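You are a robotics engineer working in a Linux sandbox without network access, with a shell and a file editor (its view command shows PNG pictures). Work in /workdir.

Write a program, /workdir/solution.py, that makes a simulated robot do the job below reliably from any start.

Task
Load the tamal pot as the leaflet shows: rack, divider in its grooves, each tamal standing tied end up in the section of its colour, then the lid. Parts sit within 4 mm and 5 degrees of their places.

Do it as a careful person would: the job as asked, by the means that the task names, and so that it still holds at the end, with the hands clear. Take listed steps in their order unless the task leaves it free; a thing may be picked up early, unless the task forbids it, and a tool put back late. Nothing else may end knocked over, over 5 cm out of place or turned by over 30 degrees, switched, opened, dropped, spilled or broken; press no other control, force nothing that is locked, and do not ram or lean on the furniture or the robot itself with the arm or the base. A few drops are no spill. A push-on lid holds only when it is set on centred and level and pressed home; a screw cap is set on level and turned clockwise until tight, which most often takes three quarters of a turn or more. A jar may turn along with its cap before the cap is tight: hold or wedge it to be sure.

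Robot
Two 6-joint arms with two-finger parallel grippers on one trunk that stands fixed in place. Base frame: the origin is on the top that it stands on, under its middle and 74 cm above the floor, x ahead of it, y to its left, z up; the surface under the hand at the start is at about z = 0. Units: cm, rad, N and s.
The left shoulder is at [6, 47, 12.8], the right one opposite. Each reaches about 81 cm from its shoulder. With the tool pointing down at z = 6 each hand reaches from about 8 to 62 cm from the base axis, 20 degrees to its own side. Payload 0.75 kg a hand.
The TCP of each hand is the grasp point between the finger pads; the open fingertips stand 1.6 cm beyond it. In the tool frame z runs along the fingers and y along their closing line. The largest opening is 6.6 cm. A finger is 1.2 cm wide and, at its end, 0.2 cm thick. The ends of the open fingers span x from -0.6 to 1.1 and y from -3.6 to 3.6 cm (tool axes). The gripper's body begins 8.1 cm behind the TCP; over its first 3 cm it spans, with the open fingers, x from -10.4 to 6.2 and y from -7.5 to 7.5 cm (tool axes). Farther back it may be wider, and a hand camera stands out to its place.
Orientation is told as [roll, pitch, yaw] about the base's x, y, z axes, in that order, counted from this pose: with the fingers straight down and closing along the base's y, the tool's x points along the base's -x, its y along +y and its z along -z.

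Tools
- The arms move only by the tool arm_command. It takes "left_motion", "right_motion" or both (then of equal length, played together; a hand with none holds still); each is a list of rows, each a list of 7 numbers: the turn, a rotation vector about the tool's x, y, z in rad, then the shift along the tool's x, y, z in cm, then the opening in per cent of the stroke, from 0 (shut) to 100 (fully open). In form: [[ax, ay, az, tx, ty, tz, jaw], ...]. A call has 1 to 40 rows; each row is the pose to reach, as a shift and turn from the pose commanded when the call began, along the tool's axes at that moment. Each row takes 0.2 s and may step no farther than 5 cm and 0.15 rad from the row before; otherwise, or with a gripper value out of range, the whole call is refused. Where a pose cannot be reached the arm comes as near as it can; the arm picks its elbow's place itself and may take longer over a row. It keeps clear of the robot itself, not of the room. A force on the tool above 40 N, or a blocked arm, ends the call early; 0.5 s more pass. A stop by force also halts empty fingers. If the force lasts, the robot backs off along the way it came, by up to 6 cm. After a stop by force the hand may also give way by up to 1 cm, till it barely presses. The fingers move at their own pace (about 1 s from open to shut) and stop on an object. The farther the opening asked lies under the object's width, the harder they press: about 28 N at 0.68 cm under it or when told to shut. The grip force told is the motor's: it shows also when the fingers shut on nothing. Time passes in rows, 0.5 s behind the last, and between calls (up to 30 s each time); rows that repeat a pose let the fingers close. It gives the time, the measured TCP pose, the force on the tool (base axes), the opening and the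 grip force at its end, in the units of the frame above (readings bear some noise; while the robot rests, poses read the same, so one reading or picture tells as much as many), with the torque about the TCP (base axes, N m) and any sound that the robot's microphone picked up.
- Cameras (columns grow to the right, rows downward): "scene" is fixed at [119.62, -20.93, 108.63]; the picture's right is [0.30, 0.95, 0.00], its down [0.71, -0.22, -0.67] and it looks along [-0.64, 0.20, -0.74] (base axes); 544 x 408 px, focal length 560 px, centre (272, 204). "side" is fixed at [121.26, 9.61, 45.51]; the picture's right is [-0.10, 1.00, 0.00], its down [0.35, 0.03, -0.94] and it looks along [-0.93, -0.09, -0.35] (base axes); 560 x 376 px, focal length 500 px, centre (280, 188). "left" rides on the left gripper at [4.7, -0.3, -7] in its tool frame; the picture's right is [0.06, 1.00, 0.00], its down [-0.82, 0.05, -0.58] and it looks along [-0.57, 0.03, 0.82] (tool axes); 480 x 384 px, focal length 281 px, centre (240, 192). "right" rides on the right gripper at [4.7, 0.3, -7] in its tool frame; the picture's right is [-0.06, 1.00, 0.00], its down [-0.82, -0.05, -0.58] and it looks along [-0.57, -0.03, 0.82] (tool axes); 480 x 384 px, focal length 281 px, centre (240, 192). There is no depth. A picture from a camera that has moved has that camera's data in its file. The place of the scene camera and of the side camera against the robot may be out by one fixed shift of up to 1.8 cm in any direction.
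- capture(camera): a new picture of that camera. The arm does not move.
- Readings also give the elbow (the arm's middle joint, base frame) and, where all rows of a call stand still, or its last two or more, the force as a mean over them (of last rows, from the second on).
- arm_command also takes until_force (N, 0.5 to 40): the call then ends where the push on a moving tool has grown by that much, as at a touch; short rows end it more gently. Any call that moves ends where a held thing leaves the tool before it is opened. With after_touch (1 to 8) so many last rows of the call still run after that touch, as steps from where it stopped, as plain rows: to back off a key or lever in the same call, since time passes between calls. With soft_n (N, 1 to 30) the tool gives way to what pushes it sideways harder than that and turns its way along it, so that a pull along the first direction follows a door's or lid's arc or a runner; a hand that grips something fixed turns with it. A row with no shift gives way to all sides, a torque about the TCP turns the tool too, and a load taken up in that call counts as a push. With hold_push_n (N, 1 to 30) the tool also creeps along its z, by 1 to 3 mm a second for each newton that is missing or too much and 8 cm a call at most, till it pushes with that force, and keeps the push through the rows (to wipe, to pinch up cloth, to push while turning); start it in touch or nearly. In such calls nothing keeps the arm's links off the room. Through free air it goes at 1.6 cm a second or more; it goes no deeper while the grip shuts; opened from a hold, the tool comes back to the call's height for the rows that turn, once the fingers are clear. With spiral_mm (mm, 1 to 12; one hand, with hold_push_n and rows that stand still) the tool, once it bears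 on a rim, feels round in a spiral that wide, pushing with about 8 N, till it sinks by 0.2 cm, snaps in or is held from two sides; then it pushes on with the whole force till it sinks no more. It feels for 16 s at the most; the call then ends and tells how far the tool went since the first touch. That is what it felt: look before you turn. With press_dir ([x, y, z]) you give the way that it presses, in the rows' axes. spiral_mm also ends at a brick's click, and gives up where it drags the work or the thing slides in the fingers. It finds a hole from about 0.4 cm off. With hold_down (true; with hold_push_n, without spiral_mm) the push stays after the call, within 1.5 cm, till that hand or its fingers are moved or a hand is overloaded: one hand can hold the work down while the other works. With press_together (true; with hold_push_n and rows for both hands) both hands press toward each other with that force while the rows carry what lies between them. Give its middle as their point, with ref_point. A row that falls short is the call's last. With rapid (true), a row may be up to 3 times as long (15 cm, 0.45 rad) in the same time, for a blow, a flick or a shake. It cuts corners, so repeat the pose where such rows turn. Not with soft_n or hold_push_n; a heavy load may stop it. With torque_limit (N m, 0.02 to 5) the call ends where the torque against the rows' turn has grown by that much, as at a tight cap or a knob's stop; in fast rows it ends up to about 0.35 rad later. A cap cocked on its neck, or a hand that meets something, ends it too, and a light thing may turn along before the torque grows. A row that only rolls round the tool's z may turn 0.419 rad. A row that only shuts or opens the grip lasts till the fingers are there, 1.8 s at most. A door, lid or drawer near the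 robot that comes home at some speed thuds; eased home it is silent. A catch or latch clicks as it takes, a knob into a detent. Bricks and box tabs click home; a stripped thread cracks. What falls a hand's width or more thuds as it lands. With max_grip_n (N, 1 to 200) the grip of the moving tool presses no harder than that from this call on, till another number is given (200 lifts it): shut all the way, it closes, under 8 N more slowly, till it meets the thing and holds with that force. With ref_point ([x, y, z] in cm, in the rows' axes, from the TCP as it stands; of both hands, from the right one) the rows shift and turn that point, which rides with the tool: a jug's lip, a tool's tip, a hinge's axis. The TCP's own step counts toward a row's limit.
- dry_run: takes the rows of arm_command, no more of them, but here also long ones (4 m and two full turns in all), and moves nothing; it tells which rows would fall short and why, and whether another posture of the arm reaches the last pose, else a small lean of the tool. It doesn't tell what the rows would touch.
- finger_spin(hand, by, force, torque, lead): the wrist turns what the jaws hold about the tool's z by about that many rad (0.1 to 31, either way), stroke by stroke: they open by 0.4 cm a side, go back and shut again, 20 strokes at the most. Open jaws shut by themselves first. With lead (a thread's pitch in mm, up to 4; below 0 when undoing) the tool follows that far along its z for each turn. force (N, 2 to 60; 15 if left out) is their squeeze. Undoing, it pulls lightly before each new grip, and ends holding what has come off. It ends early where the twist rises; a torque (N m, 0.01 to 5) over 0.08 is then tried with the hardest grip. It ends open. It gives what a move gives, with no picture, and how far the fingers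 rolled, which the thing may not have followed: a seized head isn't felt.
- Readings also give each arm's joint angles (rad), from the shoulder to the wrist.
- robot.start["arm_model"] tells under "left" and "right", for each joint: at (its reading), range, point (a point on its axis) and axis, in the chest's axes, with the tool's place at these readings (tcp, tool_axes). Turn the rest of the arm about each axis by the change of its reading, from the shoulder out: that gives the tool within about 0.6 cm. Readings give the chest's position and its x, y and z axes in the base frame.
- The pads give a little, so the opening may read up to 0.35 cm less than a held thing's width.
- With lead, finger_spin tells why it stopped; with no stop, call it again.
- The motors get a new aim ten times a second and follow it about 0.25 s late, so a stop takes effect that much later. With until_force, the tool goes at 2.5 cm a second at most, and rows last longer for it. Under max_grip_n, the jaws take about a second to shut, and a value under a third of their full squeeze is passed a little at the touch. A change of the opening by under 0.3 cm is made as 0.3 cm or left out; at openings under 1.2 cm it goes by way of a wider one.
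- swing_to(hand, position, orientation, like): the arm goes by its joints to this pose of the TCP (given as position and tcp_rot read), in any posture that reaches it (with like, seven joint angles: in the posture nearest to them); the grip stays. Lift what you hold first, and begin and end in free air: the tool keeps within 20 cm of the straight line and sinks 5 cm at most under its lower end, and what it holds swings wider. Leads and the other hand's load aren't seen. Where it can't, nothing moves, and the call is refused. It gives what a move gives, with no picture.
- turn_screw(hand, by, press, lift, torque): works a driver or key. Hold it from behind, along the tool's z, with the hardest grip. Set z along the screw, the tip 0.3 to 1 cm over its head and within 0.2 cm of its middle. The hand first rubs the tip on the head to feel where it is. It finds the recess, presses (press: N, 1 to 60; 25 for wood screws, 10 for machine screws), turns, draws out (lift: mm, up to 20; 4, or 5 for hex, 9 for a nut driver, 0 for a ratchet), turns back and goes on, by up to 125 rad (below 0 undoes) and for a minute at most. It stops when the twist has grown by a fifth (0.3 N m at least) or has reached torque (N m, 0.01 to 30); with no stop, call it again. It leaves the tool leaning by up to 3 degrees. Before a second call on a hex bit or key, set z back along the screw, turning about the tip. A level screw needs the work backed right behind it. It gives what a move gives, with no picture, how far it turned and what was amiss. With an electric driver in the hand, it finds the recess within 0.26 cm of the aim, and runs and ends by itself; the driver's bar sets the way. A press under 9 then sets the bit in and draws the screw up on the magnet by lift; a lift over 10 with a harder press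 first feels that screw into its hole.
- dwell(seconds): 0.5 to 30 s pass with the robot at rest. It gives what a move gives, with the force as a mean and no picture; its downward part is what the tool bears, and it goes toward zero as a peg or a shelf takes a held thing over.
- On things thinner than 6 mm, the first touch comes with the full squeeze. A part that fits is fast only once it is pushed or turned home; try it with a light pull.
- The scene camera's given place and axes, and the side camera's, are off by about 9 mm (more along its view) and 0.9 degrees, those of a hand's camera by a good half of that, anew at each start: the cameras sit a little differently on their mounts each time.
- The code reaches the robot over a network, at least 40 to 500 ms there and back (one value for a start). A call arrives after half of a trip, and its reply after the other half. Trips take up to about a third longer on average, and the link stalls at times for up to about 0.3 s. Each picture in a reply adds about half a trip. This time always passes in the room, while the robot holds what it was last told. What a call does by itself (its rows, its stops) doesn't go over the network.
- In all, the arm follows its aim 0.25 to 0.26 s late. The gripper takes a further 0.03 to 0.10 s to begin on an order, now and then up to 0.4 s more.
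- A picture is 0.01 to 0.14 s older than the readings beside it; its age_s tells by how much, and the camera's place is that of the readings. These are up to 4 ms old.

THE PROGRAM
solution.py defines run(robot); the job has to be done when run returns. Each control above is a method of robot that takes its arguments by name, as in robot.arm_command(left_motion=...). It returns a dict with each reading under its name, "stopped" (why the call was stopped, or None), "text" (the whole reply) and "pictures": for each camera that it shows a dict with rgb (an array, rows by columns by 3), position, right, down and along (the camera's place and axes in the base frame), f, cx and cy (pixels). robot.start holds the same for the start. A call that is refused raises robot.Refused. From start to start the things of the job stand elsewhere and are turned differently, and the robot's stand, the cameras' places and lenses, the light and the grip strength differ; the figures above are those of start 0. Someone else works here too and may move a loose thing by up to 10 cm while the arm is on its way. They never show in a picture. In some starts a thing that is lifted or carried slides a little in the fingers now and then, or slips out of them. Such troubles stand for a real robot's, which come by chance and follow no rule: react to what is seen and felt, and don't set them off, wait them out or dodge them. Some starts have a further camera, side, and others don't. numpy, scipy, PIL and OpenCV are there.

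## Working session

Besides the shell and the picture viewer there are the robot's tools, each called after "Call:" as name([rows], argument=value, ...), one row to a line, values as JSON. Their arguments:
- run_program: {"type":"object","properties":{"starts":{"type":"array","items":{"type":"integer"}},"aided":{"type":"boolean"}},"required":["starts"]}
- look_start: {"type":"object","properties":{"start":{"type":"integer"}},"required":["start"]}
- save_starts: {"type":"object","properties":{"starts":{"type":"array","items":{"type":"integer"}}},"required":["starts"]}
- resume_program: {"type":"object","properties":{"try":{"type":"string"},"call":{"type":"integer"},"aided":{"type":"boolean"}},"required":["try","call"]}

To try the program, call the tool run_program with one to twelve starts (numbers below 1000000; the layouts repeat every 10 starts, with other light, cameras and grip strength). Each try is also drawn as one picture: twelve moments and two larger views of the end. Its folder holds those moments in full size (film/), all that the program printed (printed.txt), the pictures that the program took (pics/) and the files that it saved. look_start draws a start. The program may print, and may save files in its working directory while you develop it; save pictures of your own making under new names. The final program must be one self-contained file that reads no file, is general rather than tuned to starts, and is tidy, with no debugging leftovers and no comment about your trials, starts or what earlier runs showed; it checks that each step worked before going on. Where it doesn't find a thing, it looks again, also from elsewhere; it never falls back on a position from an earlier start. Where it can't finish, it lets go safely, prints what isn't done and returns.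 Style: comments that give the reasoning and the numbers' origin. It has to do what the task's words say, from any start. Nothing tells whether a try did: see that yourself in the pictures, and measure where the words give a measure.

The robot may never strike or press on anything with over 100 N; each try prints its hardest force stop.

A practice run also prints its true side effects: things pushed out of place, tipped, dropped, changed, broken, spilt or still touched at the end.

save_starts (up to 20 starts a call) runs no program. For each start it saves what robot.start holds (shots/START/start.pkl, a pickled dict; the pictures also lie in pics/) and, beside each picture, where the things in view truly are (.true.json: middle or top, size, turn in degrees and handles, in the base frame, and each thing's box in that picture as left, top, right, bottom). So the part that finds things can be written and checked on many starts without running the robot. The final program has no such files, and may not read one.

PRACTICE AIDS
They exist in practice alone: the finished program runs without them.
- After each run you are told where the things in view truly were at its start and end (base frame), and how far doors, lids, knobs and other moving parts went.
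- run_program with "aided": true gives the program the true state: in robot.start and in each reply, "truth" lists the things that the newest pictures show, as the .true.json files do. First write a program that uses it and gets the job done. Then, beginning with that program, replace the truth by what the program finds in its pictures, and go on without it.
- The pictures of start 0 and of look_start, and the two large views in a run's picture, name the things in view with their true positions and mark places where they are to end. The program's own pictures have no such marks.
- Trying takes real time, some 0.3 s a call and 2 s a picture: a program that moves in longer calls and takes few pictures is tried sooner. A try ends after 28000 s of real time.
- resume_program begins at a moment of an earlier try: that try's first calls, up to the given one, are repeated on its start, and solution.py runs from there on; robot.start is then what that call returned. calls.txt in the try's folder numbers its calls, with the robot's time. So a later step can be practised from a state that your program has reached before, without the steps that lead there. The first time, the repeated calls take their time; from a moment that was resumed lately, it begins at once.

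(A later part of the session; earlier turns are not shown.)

```bash
cd /workdir && cat src/p0_doc* src/p1_geom* src/p2_state* src/p3_shapes*
```

```text
"""Load the tamal pot as its leaflet shows: rack, divider, the green, red and pink tamales, lid.

The fits leave about a millimetre, while the arms' readings are off by several millimetres and
degrees. So nothing is placed by the readings alone. The outlines of the known shapes are fitted to
the pictures, which finds the things and calibrates the arms and cameras in one estimate. One hand
carries a part while the other watches it from the side; every grip, descent and release is
checked, and after any trouble the hands are freed, the part is looked for and the step begins anew.

Lengths are in cm and angles in degrees, except for joint angles and rotation vectors (rad).
"""
import collections
import contextlib
import functools
import itertools

import cv2
import numpy as np
from scipy import ndimage
from scipy.spatial.transform import Rotation

UP = np.array([0.0, 0.0, 1.0])
FINGERS_DOWN = np.diag([-1.0, 1.0, -1.0])   # the tool's axes at roll, pitch and yaw 0
BOARD = 1.2                                 # height of the work board's top


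class Failed(Exception):
    """A step did not work; it may be begun anew."""


class Missing(Exception):
    """A thing has been looked for everywhere in vain."""


# ---------------------------------------------------------------- geometry

def turn(v):
    """Rotation matrix of a rotation vector."""
    return cv2.Rodrigues(np.asarray(v, float))[0]


def turn_z(degrees):
    return turn(UP * np.radians(degrees))


def turn_vector(R):
    return Rotation.from_matrix(R).as_rotvec()


def heading(degrees):
    return turn_z(degrees)[:, 0]


def bearing(v):
    return np.degrees(np.arctan2(v[1], v[0]))


def wrap(degrees, period=360.0):
    return (degrees + period / 2) % period - period / 2


def norm(v):
    return np.linalg.norm(v, axis=-1)


def unit(v):
    return v / np.maximum(norm(v), 1e-9)[..., None]


class Pose:
    """Axes R (as columns) and origin t; a @ b chains two poses, a(points) maps points."""

    def __init__(self, R=np.eye(3), t=(0, 0, 0)):
        self.R, self.t = np.array(R, float), np.array(t, float)

    def __matmul__(self, other):
        return Pose(self.R @ other.R, self(other.t))

    def __call__(self, points):
        return np.asarray(points, float) @ self.R.T + self.t

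    def inverse(self):
        return Pose(self.R.T, -self.R.T @ self.t)

    def shifted(self, by):
        return Pose(self.R, self.t + by)

    def swung(self, by, point):
        """The pose turned by a rotation vector about a point of the room."""
        return Pose(t=point) @ Pose(turn(by)) @ self.shifted(-point)

    def toward(self, other, part):
        """The pose that part of the way to another."""
        return Pose(self.R @ turn(turn_vector(self.R.T @ other.R) * part), self.t + (other.t - self.t) * part)

    @property
    def yaw(self):
        return bearing(self.R[:, 0])

    @property
    def tilt(self):
        return np.degrees(np.arccos(np.clip(self.R[2, 2], -1, 1)))


def grid(*lines):
    """All points with one coordinate from each line."""
    return np.stack(np.meshgrid(*lines, indexing="ij"), axis=-1).reshape(-1, len(lines)).astype(float)


def passes(eye, points, balls, beyond=False):
    """Which sight lines to the points, or on beyond them, meet one of the balls (x, y, z, radius)."""
    along = unit(points - eye) @ (balls[:, :3] - eye).T
    meets = (norm(balls[:, :3] - eye) ** 2 - along ** 2 < balls[:, 3] ** 2) & (along > 0)
    return np.any(meets & (beyond | (along < norm(points - eye)[:, None])), axis=1)


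def nearest_rotation(M):
    u, _, vt = np.linalg.svd(M)
    return u @ vt


def tool_axes(yaw, lean):
    """Fingers down and leaning toward the heading yaw; the closing line stays level."""
    return turn_z(yaw) @ turn([0, -np.radians(lean), 0]) @ FINGERS_DOWN


def tool_reading(reply, side):
    R = Rotation.from_euler("xyz", reply[side + "_tcp_rot"]).as_matrix()
    return Pose(R @ FINGERS_DOWN, reply[side + "_position"])


class Chain:
    """An arm's six joints (the robot lists a seventh that never turns), from its own model."""
    JOINTS = [0, 1, 3, 4, 5, 6]

    def __init__(self, start, side):
        model = start["arm_model"][side]
        chest = Pose(nearest_rotation(np.array(start["chest axes"]).T), start["chest position"])
        self.at = np.array(model["at"])[self.JOINTS]
        self.low, self.high = np.array(model["range"])[self.JOINTS].T
        self.points = chest(np.array(model["point"])[self.JOINTS])
        self.axes = unit(np.array(model["axis"])[self.JOINTS] @ chest.R.T)
        self.tool = chest @ Pose(nearest_rotation(np.array(model["tool_axes"]).T), model["tcp"])
        self.shoulder, self.wrist = self.points[1], self.tool.inverse()(self.points[4])
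        self.length = norm(self.points[2] - self.points[1]) + norm(self.points[4] - self.points[2])

    def forward(self, q):
        """The tool's pose, and each joint's place and axis."""
        R, t = np.eye(3), np.zeros(3)
        points, axes = np.empty((6, 3)), np.empty((6, 3))
        for j in range(6):
            points[j], axes[j] = R @ self.points[j] + t, R @ self.axes[j]
            R = R @ turn(self.axes[j] * (q[j] - self.at[j]))
            t = points[j] - R @ self.points[j]
        return Pose(R, t) @ self.tool, points, axes

    def inverse(self, pose, q):
        """Joint angles near q that reach the pose, or None. A radian weighs as much as the hand's 20 cm."""
        for _ in range(30):
            now, points, axes = self.forward(q)
            miss = np.r_[pose.t - now.t, 20 * turn_vector(pose.R @ now.R.T)]
            if np.abs(miss).max() < 0.005:
                return q
            J = np.vstack([np.cross(axes, now.t - points).T, 20 * axes.T])
            step = np.linalg.solve(J.T @ J + 0.2 * np.eye(6), J.T @ miss)
            q = np.clip(q + step * min(1, 0.5 / np.abs(step).max()), self.low, self.high)
        return None


# ---------------------------------------------------------------- what is known, and how well

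class Belief:
    """One Gaussian over all unknowns: the joints' errors, the cameras' seats and the things' poses.

    Every picture refines it (an iterated Kalman filter), so looking at a thing of known shape
    both finds that thing and calibrates the arm that carries the camera.
    """

    def __init__(self):
        self.x, self.P = np.zeros(0), np.zeros((0, 0))

    def add(self, spread):
        block = slice(len(self.x), len(self.x) + len(spread))
        self.x, self.P = np.pad(self.x, (0, len(spread))), np.pad(self.P, (0, len(spread)))
        self.forget(block, spread)
        return block

    def forget(self, block, spread):
        self.x[block], self.P[block], self.P[:, block] = 0, 0, 0
        self.P[block, block] = np.diag(np.square(spread))

    def fade(self, block, keep, spread):
        """Let a block drift: it keeps that share of its value and tends toward the given spread."""
        self.x[block] *= keep
        self.P[block] *= keep
        self.P[:, block] *= keep
        self.P[block, block] += np.diag(np.square(spread)) * (1 - keep ** 2)


def spread_of(shift, tilt, yaw):
    """Spreads of a pose from cm (one number, or x, y and z) and degrees."""
    return np.r_[np.broadcast_to(shift, 3), np.radians([tilt, tilt, yaw])]


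class Frame:
    """An uncertain pose in the room, or on its parent: a hand or another frame."""

    def __init__(self, belief, pose, spread, parent=None):
        self.belief, self.block = belief, belief.add(spread)
        self.seat(pose, spread, parent)

    def seat(self, pose, spread, parent=None):
        self.guess, self.parent = pose, parent
        self.belief.forget(self.block, spread)

    def reorient(self, R, spread):
        """Take these axes, and keep what is known of the place."""
        self.guess = Pose(R, self.guess.t)
        self.belief.forget(slice(self.block.start + 3, self.block.stop), spread[3:])

    def loosen(self, spread):
        self.belief.P[self.block, self.block] += np.diag(np.square(spread))

    @property
    def local(self):
        x = self.belief.x[self.block]
        return Pose(turn(x[3:]) @ self.guess.R, self.guess.t + x[:3])

    @property
    def pose(self):
        return self.locate()[0]

    def locate(self):
        """The pose in the room, and the twist (turn, shift at the origin) that each unknown gives it."""
        above, twists = self.parent.locate() if self.parent else (Pose(), np.zeros((6, len(self.belief.x))))
        pose = above @ self.local
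        twists[:, self.block] = np.block([[np.zeros((3, 3)), above.R], [above.R, np.cross(pose.t, above.R.T).T]])
        return pose, twists


class Camera(Frame):
    """Each has a colour cast of its own, for which the board's wood is the yardstick."""
    wood = np.tile([0.55, -0.85], (10, 1))      # samples of its chroma; at first, the usual one


class Hand:
    """Where a hand truly is, given its motors' readings q.

    The tool lies up to 6 degrees from where it is read. That is modelled per joint as a fixed
    offset, a sag that grows with the weight's lever, and a rest that holds only near one posture.
    """
    OFFSET = np.radians([1.0, 1.5, 1.5, 2.0, 2.0, 2.0])
    SAG = np.radians([0.01, 0.02, 0.03, 0.08, 0.08, 0.01])      # per cm of lever
    REST = np.radians([0.12, 0.15, 0.2, 0.4, 0.4, 0.3])

    def __init__(self, belief, start, side):
        self.belief, self.side, self.chain = belief, side, Chain(start, side)
        self.offset, self.sag, self.rest = (belief.add(s) for s in (self.OFFSET, self.SAG, self.REST))
        self.q = self.chain.at
        self.read(start)
        self.mount = tool_reading(start, side).inverse() @ camera_reading(start["pictures"][side])
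        # The camera sits about 3.3 mm and a third of a degree off its given place, in each axis.
        self.camera = Camera(belief, self.mount, spread_of(0.35, 0.35, 0.35), self)

    def read(self, reply):
        self.gap = reply[self.side + "_finger_gap"]
        self.follow(tool_reading(reply, self.side), np.array(reply[self.side + "_joint angles"])[Chain.JOINTS])

    def follow(self, tool, q):
        """Take the angles from the tool's reading, which has more digits than theirs."""
        exact = self.chain.inverse(tool, q)
        q = q if exact is None else exact
        self.belief.fade(self.rest, np.exp(-norm(q - self.q) / 2.0), self.REST)
        self.q = q

    def levers(self, q):
        """Gravity's lever about each joint; the weight is taken to lie at the last joint."""
        _, points, axes = self.chain.forward(q)
        return np.sum(np.cross(points[5] - points, -UP) * axes, axis=1)

    def errors(self, q):
        x = self.belief.x
        return x[self.offset] + x[self.sag] * self.levers(q) + x[self.rest]

    def locate(self):
        pose, points, axes = self.chain.forward(self.q + self.errors(self.q))
        per_joint = np.vstack([axes.T, np.cross(points, axes).T])
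        twists = np.zeros((6, len(self.belief.x)))
        twists[:, self.offset] = twists[:, self.rest] = per_joint
        twists[:, self.sag] = per_joint * self.levers(self.q)
        return pose, twists

    @property
    def pose(self):
        return self.locate()[0]

    def angles_for(self, pose, near):
        """The motor readings at which the tool truly has this pose, or None."""
        q = self.chain.inverse(pose, near)
        return None if q is None else q - self.errors(q - self.errors(q))


def camera_reading(data):
    return Pose(nearest_rotation(np.array([data["right"], data["down"], data["along"]]).T), data["position"])


# ---------------------------------------------------------------- the things' shapes

# How a piece of outline shows. For the steps, "inside" is the side away from its outward vector.
# A husk has an edge and patches of its colour; for these two, the colour's number is added.
ANY, DARK, BRIGHT, REDDISH, GREENISH, LINE, HUSK_EDGE, DOT, HUSK = 0, 1, 2, 3, 4, 5, 6, 9, 10
COLOURS = ("green", "red", "pink")          # the leaflet's order; also anticlockwise round the pot


class Outline:
    """Points of a thing's outline with their tangent, outward vector, kind and the curve they belong to."""

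    def __init__(self, curves):
        self.points, self.tangents, self.outward = (
            np.vstack([np.broadcast_to(c[k], c[0].shape) for c in curves]) for k in range(3))
        self.kind = np.concatenate([np.full(len(c[0]), c[3]) for c in curves])
        self.curve = np.concatenate([np.full(len(c[0]), i) for i, c in enumerate(curves)])

    def keep(self, mask):
        for name, value in vars(self).items():
            setattr(self, name, value[mask])
        return self


def ring(radius, z, angles):
    a = np.radians(angles)
    return np.c_[radius * np.cos(a), radius * np.sin(a), np.full(len(a), z)]


def arc(radius, z, count, out, up, kind, start=0.0, end=360.0):
    """A level arc; its outward vector has the parts out (radial) and up."""
    angles = start + (end - start) * (np.arange(count) + 0.5) / count
    return ring(radius, z, angles), ring(1, 0, angles + 90), ring(out, up, angles), kind


def stroke(a, b, count, outward, kind):
    a, b = np.array(a, float), np.array(b, float)
    return a + (b - a) * (np.arange(count)[:, None] + 0.5) / count, b - a, np.array(outward, float), kind


def dots(points, kind=DOT):
    return np.array(points, float), np.array([1.0, 0, 0]), np.array([0, 1.0, 0]), kind


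def flanks(eye, radius, low, high, count, kind):
    """The two sides of an upright cylinder, as seen from the eye."""
    half = np.degrees(np.arccos(min(1.0, radius / norm(eye[:2]))))
    sides = [heading(bearing(eye) + sign * half) for sign in (-1, 1)]
    return [stroke(radius * s + low * UP, radius * s + high * UP, count, s, kind) for s in sides]


def facing(eye, radius):
    """The span of bearings in which the outer side of an upright cylinder faces the eye."""
    half = np.degrees(np.arccos(min(1.0, radius / norm(eye[:2]))))
    return bearing(eye) - half, bearing(eye) + half


class Thing:
    """A thing of known shape. Its origin is the middle of its foot.

    Its dimensions were measured once from hand-camera pictures; where it stands is never assumed.
    TUBES (radius, bottom, top), DISCS (radius, height) and PLATES (bearing, length, height) lie
    just inside its surface and tell what it hides from view. BULK (x, y, top, radius) lists
    upright cylinders that cover it, for the arms to avoid.
    """
    TUBES = DISCS = PLATES = BULK = ()
    SYMMETRY = 0.0          # the turn after which it looks the same; 0 for a round thing
    SPAN = 7.0              # how far out the marks lie that show its turn
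    GIRTH = 6.0             # two things' middles stand at least the sum of this apart
    GROUND = BOARD
    ROUGH = 0.04            # how far its true outline strays from the one drawn here
    SCORE, SHARE = 0.3, 0.45    # the least that a true sighting reaches in the search and in the fit

    def __init__(self, name):
        self.name, self.frame = name, None
< truncated lines 380-449 >
...0.1 * rank

    def hover(self, pose, hold):
        """The tool's pose drawn up from a hold, in the plane of its fingers, till their tips are above the part."""
        tool = pose @ hold
        way = UP - tool.R[:, 1] * tool.R[2, 1]
        least = self.HOVER + 4 * np.sin(np.radians(pose.tilt))     # the camera has to take in all of a lying part
        return tool.shifted(way / way[2] * max(least, self.cylinders(pose)[:, 2].max() + 2.4 - tool.t[2]))

    def opening(self, hold):
        return self.OPENING

    def seats(self, yaw, hold):
        """Its right poses in the pot's frame, for a part that now has that yaw there."""
        return [Pose(turn_z(yaw + by), self.REST * UP) for by in (0, -60, 60)]

    def is_home(self, pose):
        """The task allows 4 mm and 5 degrees; a little is left for the measuring error."""
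        return norm(pose.t[:2]) < 0.34 and abs(pose.t[2] - self.REST) < 0.3 and pose.tilt < 3


class Pot(Thing):
    """x points to the middle of the green band; the grooves lie midway between the bands."""
    SYMMETRY = 360.0
    HEIGHT, BEAD, BEAD_Z, FLOOR = 11.5, 8.93, 11.44, 0.4
    BAND_R, BAND_LOW, BAND_HIGH, BAND_HALF = 8.49, 9.05, 11.29, 45.1
    TUBES = ((8.65, 0.0, 11.5),)
    BULK = [(*p, 1.0) for p in ring(9.4, 11.6, np.arange(0, 360, 10))] + [(x, y, 10.5, 2) for x in (-2, 2) for y in (-10, 10)]

    def outline(self, eye):
        curves = [arc(self.BEAD, self.BEAD_Z, 60, 1, 0, ANY)]
        for k, colour in enumerate(COLOURS):
            kind = GREENISH if colour == "green" else REDDISH
            start, end = 120 * k - self.BAND_HALF, 120 * k + self.BAND_HALF
            curves += [arc(self.BAND_R, self.BAND_HIGH, 18, 0, 1, kind, start, end),
                       arc(self.BAND_R, self.BAND_LOW, 18, 0, -1, kind, start, end)]
            for angle, side in ((start, -90), (end, 90)):
                at = self.BAND_R * heading(angle)
                curves.append(stroke(at + (self.BAND_LOW + 0.3) * UP, at + (self.BAND_HIGH - 0.3) * UP, 4,
                                     heading(angle + side), kind))
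        outline = Outline(curves)
        # A band shows only from well inside its wall's plane.
        square_on = np.sum(unit(eye - outline.points) * -unit(outline.points * [1, 1, 0]), axis=1) > 0.15
        return outline.keep(square_on | (outline.curve == 0))


class Rack(Part):
    SYMMETRY = 60.0
    DECK, RADIUS, POST, HEIGHT = 2.64, 7.78, 0.4, 12.5
    HOLES = (2.17, 4.19, 6.21)      # rings of 6, 12 and 18
    TUBES, DISCS = ((0.38, 2.6, 12.4),), ((7.6, 2.55),)
    BULK = ((0, 0, DECK, RADIUS), (0, 0, HEIGHT, POST))
    PINCH, HOLD_YAW, GAPS, OPENING = (0, 0, 11.0), 0, (0.5, 0.95), 3.2
    STAGES, REST, PLAY = (Stage(12.8), Stage(6.5), Stage(1.4)), Pot.FLOOR, 0.13

    def outline(self, eye):
        holes = [ring(r, self.DECK, np.arange(0, 360, 60 / (k + 1))) for k, r in enumerate(self.HOLES)]
        return Outline([dots(np.vstack(holes)), arc(self.RADIUS, self.DECK, 30, 1, 0, ANY)]
                       + flanks(eye, self.POST, 6.0, self.HEIGHT - 0.5, 6, ANY))


class Divider(Part):
    """x runs along a vane."""
    SYMMETRY, GIRTH = 120.0, 2.0
    LENGTH, VANE, HUB, HEIGHT = 8.46, 7.4, 0.88, 9.2
    TUBES, PLATES = ((0.8, 0.0, 9.15),), tuple((a, 8.35, 7.3) for a in (0, 120, 240))
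    BULK = [(0, 0, HEIGHT, HUB)] + [(*p, 0.6) for r in range(2, 9) for p in ring(r, 7.4, (0, 120, 240))]
    # Flat pads on a vane fix its turn, which the round hub would not.
    PINCH, HOLD_YAW, HOLD_TURNS, LEANS = (2.3, 0, 6.7), 180, (0, 120, 240), (25, 30, 20, 35, 15)
    GAPS, OPENING = (0.04, 0.35), 2.2
    # The hub meets the post at 12.9, the vanes meet the rim at 11.5 and the grooves at 9.95, each with about
    # 1.2 mm of play, which is the arm's own scatter. It circles onto the post and into the grooves. At the
    # rim it dips the two far vanes in first, leans them on the wall, and so brings the near one in.
    STAGES = (Stage(13.8, -0.04, on_post=True), Stage(12.35, -0.04, circle=0.1, on_post=True),
              Stage(12.2, -0.25, 4, watched=False), Stage(11.25, -0.25, 4), Stage(11.25, 0.3, 4, watched=False),
              Stage(10.7, 0.15), Stage(9.0, circle=0.1), Stage(4.2))
    REST, AIM = Pot.FLOOR + Rack.DECK, 0.09

    def seats(self, yaw, hold):
        return [Pose(turn_z(groove), self.REST * UP) for groove in (60, 180, 300)]

    def is_home(self, pose):
        return super().is_home(pose) and abs(wrap(pose.yaw - 60, 120)) < 3

    def outline(self, eye):
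        curves = [dots([self.HEIGHT * UP]), arc(self.HUB, self.HEIGHT, 10, 1, 0, BRIGHT)]
        curves += flanks(eye, self.HUB, self.VANE + 0.2, self.HEIGHT - 0.3, 3, ANY)
        for angle in (0, 120, 240):
            way, across = heading(angle), heading(angle + 90)
            face = 0.1 * across * np.sign(eye @ across)
            tip = self.LENGTH * way
            curves += [stroke(1.2 * way + self.VANE * UP, tip + self.VANE * UP, 12, across, LINE),
                       stroke(tip + 0.3 * UP, tip + (self.VANE - 0.3) * UP, 8, way, ANY),
                       stroke(way + face, tip + face, 8, -UP, ANY)]
        return Outline(curves)


class Lid(Part):
    FLANGE, FLANGE_Z, FOOT, SHOULDER, SHOULDER_Z = 8.82, 1.17, 8.14, 7.61, 4.08
    KNOB, KNOB_LOW, HEIGHT = 1.48, 6.12, 7.42
    TUBES, DISCS = ((7.8, 1.2, 2.5), (7.5, 2.5, 4.0), (1.2, 6.2, 7.3)), ((7.5, 3.95), (4.0, 5.0), (1.2, 7.3))
    BULK = ((0, 0, SHOULDER_Z + 0.4, FLANGE), (0, 0, 5.4, 5.5), (0, 0, HEIGHT, KNOB))
    # A flat hand reaches far with the upper arm held high.
    PINCH, HOLD_YAW, LEANS, GAPS, OPENING = (0, 0, 6.8), 0, (50, 55, 45, 60, 35, 25), (2.55, 3.4), 5.0
    STAGES, REST = (Stage(14.8), Stage(12.2)), 10.53

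    def outline(self, eye):
        near = facing(eye, self.KNOB)
        return Outline([arc(self.FLANGE, self.FLANGE_Z, 48, 1, 0, ANY),
                        arc(self.FOOT, self.FLANGE_Z, 48, 1, 0, ANY),
                        arc(self.SHOULDER, self.SHOULDER_Z, 48, 1, 0, ANY),
                        arc(self.KNOB, self.KNOB_LOW, 8, 1, -1, DARK, *near),
                        arc(self.KNOB, self.HEIGHT, 10, 1, 1, DARK, near[1], near[0] + 360)]
                       + flanks(eye, self.KNOB, self.KNOB_LOW + 0.2, self.HEIGHT - 0.2, 3, DARK))


class Tamal(Part):
    """x runs along the wider side. All sections are rounded boxes of the same proportions."""
    SYMMETRY, SPAN, GIRTH, ROUGH, SCORE, SHARE = 180.0, 0.5, 1.3, 0.09, 0.22, 0.38
    HEIGHT, FRILL, TIE, TIE_Z, SLIM = 10.1, 1.05, 0.85, 9.0, np.array([1.0, 0.85, 1.0])
    PROFILE = ((0.0, 1.5), (0.8, 1.66), (2.5, 1.7), (4.5, 1.65), (6.0, 1.6), (7.0, 1.48), (7.6, 1.34), (8.8, 0.87))
    POCKET = 2.0            # how deep it stands in the tray
    TUBES, DISCS = ((1.25, 0.3, 6.8), (0.7, 6.8, 10.0)), ((1.05, 10.1), (1.2, 6.6))
    BULK = [(0, 0, z, 1.7) for z in (1.5, 3.5, 5.5, 7.5)] + [(0, 0, 10.3, 1.35)]
    # The fingertips take its shoulder across the wider side, which leaves room for its neighbours in
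    # a row. The force stays below the 7 N that dent food.
    PINCH, PAD = (0, 0, 8.25), np.array([0.45, 0.0, 1.25])
    HOLD_YAW, HOLD_TURNS, LEANS = 90, (0, 180), (15, 20, 10, 25, 30, 0, 35)
    GAPS, OPENING, FORCE, HOVER, LIFT = (1.7, 3.8), 3.8, 6.5, 3.5, 11.5
    # Down in the pot, its neighbours and their mirror images confuse its outline, so it goes by feel there.
    STAGES, ATTEMPTS, REST, HANG = (Stage(14.6), Stage(4.3, watched=False)), 3, Divider.REST, 0.8
    # The leaflet's row of three, from the section's middle line; about 5 mm from each other and the vanes.
    SLOTS = ((4.62, -3.42), (3.9, 0.0), (4.62, 3.42))

    def __init__(self, colour):
        super().__init__(colour + " tamal")
        self.colour, self.number = colour, COLOURS.index(colour)
        self.section, self.slot = Pose(turn_z(120 * self.number)), None
        # The body's skin as a grid, by height and bearing, from PROFILE's heights and half widths.
        z = np.linspace(0, self.PROFILE[-1][0], 15)[:, None, None]
        section = ring(1, 0, np.arange(0, 360, 12))
        section *= self.SLIM * np.sum(np.abs(section) ** 2.6, axis=1, keepdims=True) ** (-1 / 2.6)
        self.skin = np.interp(z, *np.array(self.PROFILE).T) * section + z * UP
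        self.normals = unit(np.cross(np.roll(self.skin, -1, 1) - np.roll(self.skin, 1, 1), np.gradient(self.skin, axis=0)))

    def holds(self):
        yield from super().holds()
        # It is round enough to be taken at any turn, if need be.
        for turned, lean in itertools.product(range(0, 360, 30), (0, 15, 30, -15)):
            yield self.hold(turned, lean, self.PINCH), 6.0

    def rescue_holds(self):
        """Holds from all sides, with the fingertips well past its axis; its ends have to stay clear of the palm."""
        # Held off its centre of weight, at 4.5, a lying tamal swings, and from its shoulder it then slips.
        swing = 1.5 * np.sin(np.radians(self.pose.tilt)) ** 2
        for turned, lean, height in itertools.product(range(0, 360, 15), range(-165, 181, 15), (8.25, 6.5, 4.5, 2.0)):
            hold = self.hold(turned, lean, height * UP) @ Pose(t=0.45 * UP)
            if hold.inverse()([0 * UP, self.HEIGHT * UP])[:, 2].min() > -4.8:
                yield hold, min(2.0, abs(wrap(turned, 180)) / 15) + abs(height - 6) / 2 + swing * (height - 4.5) ** 2

    def opening(self, hold):
        """The body is wider than the shoulder."""
        return self.OPENING if hold(self.PAD)[2] > 7.5 else self.OPENING + 1.2

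    def seats(self, yaw, hold):
        """The fingers open across the row."""
        return [self.section @ Pose(turn_z(by - bearing(hold.R[:, 1])), (*self.slot, self.REST)) for by in (0, 180)]

    def is_home(self, pose):
        miss = self.section.inverse()(pose.t) - (*self.slot, self.REST)
        return norm(miss[:2]) < 0.7 and abs(miss[2]) < 0.7 and pose.tilt < 6

    def outline(self, eye):
        skin, normals, edge = self.skin, self.normals, HUSK_EDGE + self.number
        square = np.sum(normals * (eye - skin), axis=-1)
        # The flanks lie where the skin turns away from the eye: going round it, or, seen end on, along it.
        curves = []
        for axis, sign in ((1, 1), (1, -1), (0, np.sign(eye[2]))):
            next_skin, next_normals, next_square = (np.roll(a, -1, axis) for a in (skin, normals, square))
            crossing = (sign * square < 0) & (sign * next_square >= 0)
            crossing[-1] &= bool(axis)
            part = (square[crossing] / (square - next_square)[crossing])[:, None]
            points = skin[crossing] + part * (next_skin - skin)[crossing]
            outward = normals[crossing] + part * (next_normals - normals)[crossing]
            curves.append((points, np.cross(outward, eye - points), outward, edge))
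        rim, near = square[0] * np.sign(eye[2]) > 0.3 * norm(eye), bearing(eye)
        curves.append((skin[0, rim], np.cross(normals[0, rim], UP), normals[0, rim] - UP, edge))
        for points, *rest in (arc(self.FRILL, self.HEIGHT, 12, 1, 1, edge),
                              arc(self.TIE, self.TIE_Z, 10, 0, 1, edge, near - 55, near + 55),
                              arc(self.TIE, self.TIE_Z + 0.27, 8, 0, -1, edge, near - 50, near + 50)):
            curves.append((points * self.SLIM, *rest))
        shown = square[2:-2, ::3] > 0.3 * square[2:-2].max(axis=1, keepdims=True).clip(0)
        curves.append(dots(skin[2:-2, ::3][shown][::2], HUSK + self.number))
        outline = Outline(curves)
        # The frill's edge doesn't show against the tamal's own husk.
        lost = (outline.curve == 4) & self.hides(eye, outline.points + 12 * unit(outline.points - eye))
        return outline.keep(~lost)

    def sunk(self, pose):
        """The tray may hide its foot, unless it has fallen over or is in a hand or in the pot."""
        return self.POCKET if pose.tilt < 45 and not (self.frame and self.frame.parent) else super().sunk(pose)


class Leaflet(Thing):
    """An A3 sheet that leans back from its lower edge; x points out of its face. It is only to be avoided."""
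    SYMMETRY, SPAN, GIRTH, GROUND, ROUGH = 360.0, 21.0, 0.0, 0.0, 0.6
    TOP = np.array([-13.5, 0.0, 26.5])
    # Its drawings are dark ovals: place across and up the sheet, half width, half height.
    DRAWINGS = ([(y, 22.0, 2.5, 3.0) for y in (-15, -5, 5, 15)] + [(y, 13.2, 2.5, 3.0) for y in (-15, -5, 5)]
                + [(-10, 5.0, 3.1, 3.8), (10, 4.7, 3.4, 3.4)])
    BULK = [(-13.5 * k / 5, y, 26.5 * k / 5, 2.0) for k in range(1, 6) for y in range(-21, 22, 3)]
    berth = 1.0     # it stands that much higher where a corner rests on the board

    def cylinders(self, pose):
        return super().cylinders(pose) + [0, 0, self.berth, 0]

    def outline(self, eye):
        sheet = np.array([[0, 1, 0], unit(self.TOP), [0, 0, 0]])
        left, right = -self.SPAN * sheet[0], self.SPAN * sheet[0]
        curves = [stroke(left + self.TOP, right + self.TOP, 12, self.TOP, BRIGHT)]
        curves += [stroke(end, end + self.TOP, 8, end, BRIGHT) for end in (left, right)]
        points, tangents, outward, _ = arc(1, 0, 6, 1, 0, DARK)
        for across, up, width, height in self.DRAWINGS:
            curves.append(((points * [width, height, 0] + [across, up, 0]) @ sheet, tangents @ sheet, outward @ sheet, DARK))
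        outline = Outline(curves)
        return outline.keep(np.full(len(outline.points), unit(eye) @ np.cross(sheet[0], sheet[1]) > 0.35))


class Fingers(Thing):
    """The fingers' outline in the tool's frame: the hand camera's yardstick for its own seat."""
    # Corners of the finger at +y, with y from its gripping face: the tip's two ends, then points up
    # the edge on the camera's side and up the far edge.
    TIP_NEAR, TIP_FAR, EDGE_NEAR, EDGE_FAR = (0.96, 0.0, 1.5), (-0.02, 0.0, 1.5), (1.61, 1.55, -1.5), (-1.62, 0.44, -2.9)
    TIP_THICK = 0.17

    def __init__(self, hand):
        super().__init__("fingers")
        self.frame = hand

    def corners(self, points, side):
        return (np.array(points, float) + [0, self.frame.gap / 2, 0]) * [1, side, 1]

    def outline(self, eye):
        curves = []
        for side in (-1, 1):
            near, far, up_near, up_far = self.corners([self.TIP_NEAR, self.TIP_FAR, self.EDGE_NEAR, self.EDGE_FAR], side)
            curves += [stroke(near + [0, side * self.TIP_THICK, 0], up_near, 14, (1, 0, 1), DARK),
                       stroke(near, far, 5, (0, -side, 0), DARK), stroke(far, up_far, 14, (0, -side, 0), DARK)]
        return Outline(curves)

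    def solids(self):
        """Convex pieces that cover what the camera sees of the fingers."""
        blade = [self.TIP_NEAR, self.TIP_FAR, (0.96, 0.2, 1.5), (2.1, 2.7, -3.6), (2.1, 0.5, -3.6),
                 (-3.6, 0.9, -8.0), (-3.6, 6.0, -8.0), (0.0, 6.0, -6.0)]
        knuckle = [(x, y, z) for x, z in ((2.75, -3.3), (3.1, -4.6), (0.0, -7.5)) for y in (0.55, 4.0)]
        return [self.corners(piece, side) for piece in (blade, knuckle) for side in (-1, 1)]
```

```bash
cd /workdir && sed -n 78,165p src/p3_shapes.py; cat src/p5_arm.py
```

```text
    @property
    def pose(self):
        return self.frame.pose

    def sunk(self, pose):
        """The height in its own frame up to which its outline isn't to be counted on."""
        return -np.inf

    def cylinders(self, pose):
        """Upright cylinders in the room that cover it at that pose."""
        bulk = np.array(self.BULK)
        return np.c_[pose(bulk[:, :3]) + UP * bulk[:, 3:] * np.sin(np.radians(pose.tilt)), bulk[:, 3]]

    def first_hit(self, eye, rays):
        """At what multiple of each ray from the eye this thing is met; infinite where it is missed."""
        first = np.full(len(rays), np.inf)

        def meet(s, within):
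            s = np.nan_to_num(s, nan=-1.0, posinf=-1.0, neginf=-1.0)
            np.minimum(first, s, out=first, where=(s > 0) & within(eye + s[:, None] * rays))

        with np.errstate(divide="ignore", invalid="ignore"):
            for radius, low, high in self.TUBES:
                a, b = np.sum(rays[:, :2] ** 2, axis=1), rays[:, :2] @ eye[:2]
                root = np.sqrt(b ** 2 - a * (eye[:2] @ eye[:2] - radius ** 2))
                for s in ((-b - root) / a, (-b + root) / a):
                    meet(s, lambda at: (at[:, 2] > low) & (at[:, 2] < high))
            for radius, z in self.DISCS:
                meet((z - eye[2]) / rays[:, 2], lambda at: norm(at[:, :2]) < radius)
            for angle, length, high in self.PLATES:
                along, across = heading(angle), heading(angle + 90)
                meet(-(eye @ across) / (rays @ across),
                     lambda at: (at @ along > 0) & (at @ along < length) & (at[:, 2] > 0) & (at[:, 2] < high))
        return first

    def hides(self, eye, points):
        return (1 - self.first_hit(eye, points - eye)) * norm(points - eye) > 0.3


# A step on the way into the pot: the height of the part's foot in the pot's frame, its shift (cm) and
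# tilt (degrees) away from the fingers, the radius of its circling, whether it is counted from the
# rack's post instead of the seat, and whether the cameras check it.
Stage = collections.namedtuple("Stage", "height shift tilt circle on_post watched", defaults=(0, 0, 0, False, True))


class Part(Thing):
    """A thing that goes into the pot, and how it is handled."""
    PINCH = HOLD_YAW = None     # the point between the pads, and the hand's heading, in its own frame
    HOLD_TURNS = range(0, 360, 15)      # turns of that grip which are as good
    LEANS = (15, 25, 35, 45)    # of the hand, the best first
    GAPS = OPENING = None       # the fingers' least and greatest gap on it, and their gap on the way there and back
    FORCE = 200.0               # no limit
    HOVER, LIFT = 4.5, 2.5      # straight down onto it from above its top, and straight up with it
    STAGES = ()                 # the first is clear of all in the way, the last just above its seat
    ATTEMPTS = 10               # at going through them, before it is put back
    REST = None                 # its foot's height in the pot's frame when it is home
    HANG = 0.4                  # it has caught on something if it stays that far above a stage
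    AIM, PLAY = 0.18, 0.22      # how near to its line it is brought before it sinks, and before the fingers open
    PAD = np.array([0.4, 0.0, 0.4])     # the point of the tool's frame that is brought to PINCH: the pads' middle

    def hold(self, turned, lean, pinch):
        R = tool_axes(self.HOLD_YAW, lean)
        return Pose(turn_z(turned)) @ Pose(R, pinch - R @ self.PAD)

    def holds(self):
        """Tool poses in its frame, each with its cost."""
        for turned, (rank, lean) in itertools.product(self.HOLD_TURNS, enumerate(self.LEANS)):
            yield self.hold(turned, lean, self.PINCH), 0.1 * rank

    def hover(self, pose, hold):
        """The tool's pose drawn up from a hold, in the plane of its fingers, till their tips are above the part."""
        tool = pose @ hold
        way = UP - tool.R[:, 1] * tool.R[2, 1]
        least = self.HOVER + 4 * np.sin(np.radians(pose.tilt))     # the camera has to take in all of a lying part
        return tool.shifted(way / way[2] * max(least, self.cylinders(pose)[:, 2].max() + 2.4 - tool.t[2]))

    def opening(self, hold):
        return self.OPENING

    def seats(self, yaw, hold):
        """Its right poses in the pot's frame, for a part that now has that yaw there."""
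        return [Pose(turn_z(yaw + by), self.REST * UP) for by in (0, -60, 60)]

    def is_home(self, pose):
        """The task allows 4 mm and 5 degrees; a little is left for the measuring error."""
        return norm(pose.t[:2]) < 0.34 and abs(pose.t[2] - self.REST) < 0.3 and pose.tilt < 3



# ---------------------------------------------------------------- the arms

def eased(count):
    """Steps from just above 0 to 1 that start and stop gently."""
    return (1 - np.cos(np.pi * np.arange(1, count + 1) / count)) / 2


class Arm:
    """Leads a hand to true poses, making up for its joints' friction and droop."""
    FRICTION = np.array([4.8, 10.0, 7.0, 2.5, 3.0, 4.0]) / 1000    # rad by which a moving joint trails its aim
    DROOP = np.array([0, 0.33, 0.3, 0.2, 0.2, 0]) / 1000           # rad per cm of lever
    STROKE, ROW = 6.6, 0.2
    # Balls (x, y, z, radius) in the tool's frame that cover a finger, with y from its gripping face,
    # and the rest of the hand: rail, camera, bracket and motors.
    FINGER = np.array([(0.45, 0.0, 1.1, 0.5), (0.35, 0.1, 0.2, 0.8), (0.3, 0.45, -1.2, 1.15), (0.3, 1.3, -3.4, 1.9),
                       (0, 2.4, -6.0, 2.8)])
    PALM = np.array([(0, -5.5, -9.8, 2.3), (0, 0, -10.0, 3.0), (0, 5.5, -9.8, 2.3), (4.6, 0, -8.3, 1.8),
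                     (-7.6, 0, -10.3, 3.0), (-4.0, 0, -12.0, 3.0), (0, 0, -14.5, 3.6)])
    HAND_BALLS = 2 * len(FINGER) + len(PALM)

    def __init__(self, robot, belief, side):
        self.robot, self.side = robot, side
        self.hand = Hand(belief, robot.start, side)
        self.chain, self.fingers = self.hand.chain, Fingers(self.hand)
        self.opening, self.bias = self.hand.gap, np.zeros(6)
        self.aim = None                     # the commanded pose
        self.load = self.load_gap = None    # the part that the fingers closed on, and their gap then
        self.shunned = []                   # postures that it didn't get to, though its hand was empty

    @property
    def pose(self):
        return self.hand.pose

    @property
    def holding(self):
        return bool(self.load) and self.hand.gap > self.load_gap / 2

    def balls(self, q, gap):
        """Balls that cover the whole arm at these motor angles, the hand's first."""
        tool, joints, axes = self.chain.forward(q + self.hand.errors(q))
        finger = self.FINGER + [0, gap / 2, 0, 0]
        hand = np.vstack([finger, finger * [1, -1, 1, 1], self.PALM])
        shoulder, elbow, wrist = joints[[1, 2, 4]]
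        # The upper arm's bar ends 6 cm behind the elbow; nothing may reach across the hollow under it either.
        bend = shoulder + turn(-0.2 * axes[1]) @ (elbow - shoulder)
        links = [np.c_[np.linspace(a, b, 8), np.full(8, radius)]
                 for a, b, radius in ((shoulder, bend, 3.0), (shoulder, elbow, 0.0), (elbow, wrist, 3.4))]
        return np.vstack([np.c_[tool(hand[:, :3]), hand[:, 3]], *links])

    def slack(self, pose):
        """How far the arm is from full stretch."""
        return self.chain.length - norm(pose(self.chain.wrist) - self.chain.shoulder)

    def reach(self, pose):
        """Motor angles for a pose, with the elbow up and the wrist bent down; or None."""
        if self.slack(pose) < 0.5:
            return None
        waist = -bearing(pose(self.chain.wrist) - self.chain.shoulder)
        roll = np.clip(wrap(waist + bearing(pose.R[:, 1]) - 90), -165, 165)
        return self.hand.angles_for(pose, np.radians([waist, 0, 80, 0, 85, roll]))

    def fix_aim(self):
        """Rows count from the commanded pose, which no reading tells; a short swing up or inward sets it."""
        here = self.chain.forward(self.hand.q)[0]
        inward = unit((self.chain.shoulder - here.t) * [1, 1, 0])
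        for up, pull in ((1.5, 0), (1, 2), (0, 2), (1, -2), (0, 0), (-1, 1)):
            aim = here.shifted(up * UP + pull * inward)
            if self.slack(aim) < min(1.0, self.slack(here)):
                continue
            try:
                self.hand.read(self.robot.swing_to(
                    hand=self.side, position=aim.t.tolist(), like=np.insert(self.hand.q, 2, 0.0).tolist(),
                    orientation=Rotation.from_matrix(aim.R @ FINGERS_DOWN).as_euler("xyz").tolist()))
            except self.robot.Refused:
                continue
            self.aim = aim
            return
        self.aim = here

    def send(self, poses, **options):
        steps = [self.aim.inverse() @ pose for pose in poses]
        rows = [np.r_[turn_vector(step.R), step.t, min(100.0, 100 * self.opening / self.STROKE)].tolist() for step in steps]
        try:
            reply = self.robot.arm_command(**{self.side + "_motion": rows}, **options)
        except self.robot.Refused as refusal:
            trouble = f"refused: {refusal}"
        else:
            self.hand.read(reply)
            self.reply = reply  #D
            self.aim = poses[-1]
            short = "out of reach" in reply["text"] or norm(self.aim.t - tool_reading(reply, self.side).t) > 5
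            trouble = reply["stopped"] or short and "left short of its aim"
        if trouble:
            self.fix_aim()
            raise Failed(f"the {self.side} arm was {trouble.split(';')[0]}")

    def play(self, aims, **options):
        """Send joint aims as rows, of which a call takes 40."""
        poses = [self.chain.forward(q)[0] for q in aims]
        for first in range(0, len(poses), 40):
            self.send(poses[first:first + 40], **options)

    def route(self, start, q, goal, speed=18.0):
        """Motor angles, a row apart, along a straight line on which the hand turns about the upright; or None."""
        swing = wrap(bearing(goal.R[:, 1]) - bearing(start.R[:, 1]))
        for yaw in (swing, swing - 360 * np.sign(swing)) if abs(swing) > 20 else (swing,):
            end = Pose(turn_z(-yaw) @ goal.R, goal.t)
            # A row may turn 0.15 rad; easing in and out makes the fastest row 1.6 times the mean.
            turning = np.hypot(np.radians(yaw), norm(turn_vector(start.R.T @ end.R)))
            count = int(np.ceil(1.6 * max(norm(goal.t - start.t) / (speed * self.ROW), turning / 0.115, 0.1)))
            angles = [q]
            for part in eased(count):
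                pose = start.toward(end, part)
                next_q = self.hand.angles_for(Pose(turn_z(yaw * part) @ pose.R, pose.t), angles[-1])
                if next_q is None or np.abs(next_q - angles[-1]).max() > 0.45:
                    break
                angles.append(next_q)
            else:
                return np.array(angles[1:])
        return None

    def swing(self, q, goal):
        """Motor angles, a row apart, that take each joint straight to its goal; or None."""
        end = self.reach(goal)
        if end is None:
            return None
        count = int(np.ceil(np.abs(end - q) @ [1.6, 1.6, 1.2, 1, 1, 1] / 0.085)) + 1
        return q + (end - q) * eased(count)[:, None]

    def drive(self, angles, learn=True, **options):
        """Run through motor angles. Each aim leads its joint by the friction, and lets off at the end."""
        q = self.hand.q
        lead, aims = np.zeros(6), []
        for target in angles:
            lead = np.clip(lead + 6 * (target - q), -self.FRICTION, self.FRICTION)
            rest = target + self.bias - self.DROOP * self.hand.levers(target)
            aims.append(rest + lead)
            q = target
        try:
            self.play(aims + [aims[-1]] * 2 + [rest], **options)
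        except Failed:
            if not self.load:
                self.shunned.append(q)
            raise
        if learn:
            # A joint that was pushed shows where its friction band lies; the arm's tremor allows only half a step.
            pushed = np.abs(lead) > 0.6 * self.FRICTION
            self.bias += np.clip(q - self.hand.q, -0.02, 0.02) * np.where(pushed, 0.5, 0.2)

    def move(self, *goals, speed=18.0, **options):
        start, q, legs = self.pose, self.hand.q, []
        for goal in goals:
            legs.append(self.route(start, q, goal, speed))
            if legs[-1] is None:
                raise Failed(f"the {self.side} arm can't reach {goal.t.round(1)}")
            start, q = goal, legs[-1][-1]
        self.drive(np.vstack(legs), **options)

    def settle(self, goal, point=(0, 0, 0), within=0.1, tries=8):
        """Correct until a point of the tool's frame is that near its place, seen from above."""
        for _ in range(tries):
            miss = goal(point) - self.pose(point)
            askew = np.degrees(norm(turn_vector(goal.R @ self.pose.R.T)))
            if norm(miss[:2]) < within and abs(miss[2]) < 2.5 * within and askew < 0.5:
                return True
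            self.move(goal, speed=5.0)
        return False

    def grip(self, opening, force=200.0):
        self.opening = opening
        self.send([self.aim] * 3, max_grip_n=force)
        return self.hand.gap

    def look(self):
        data = self.robot.capture(camera=self.side)["pictures"][self.side]
        self.hand.follow(camera_reading(data) @ self.hand.mount.inverse(), self.hand.q)
        return Picture(data, self.hand.camera, self.fingers)
```

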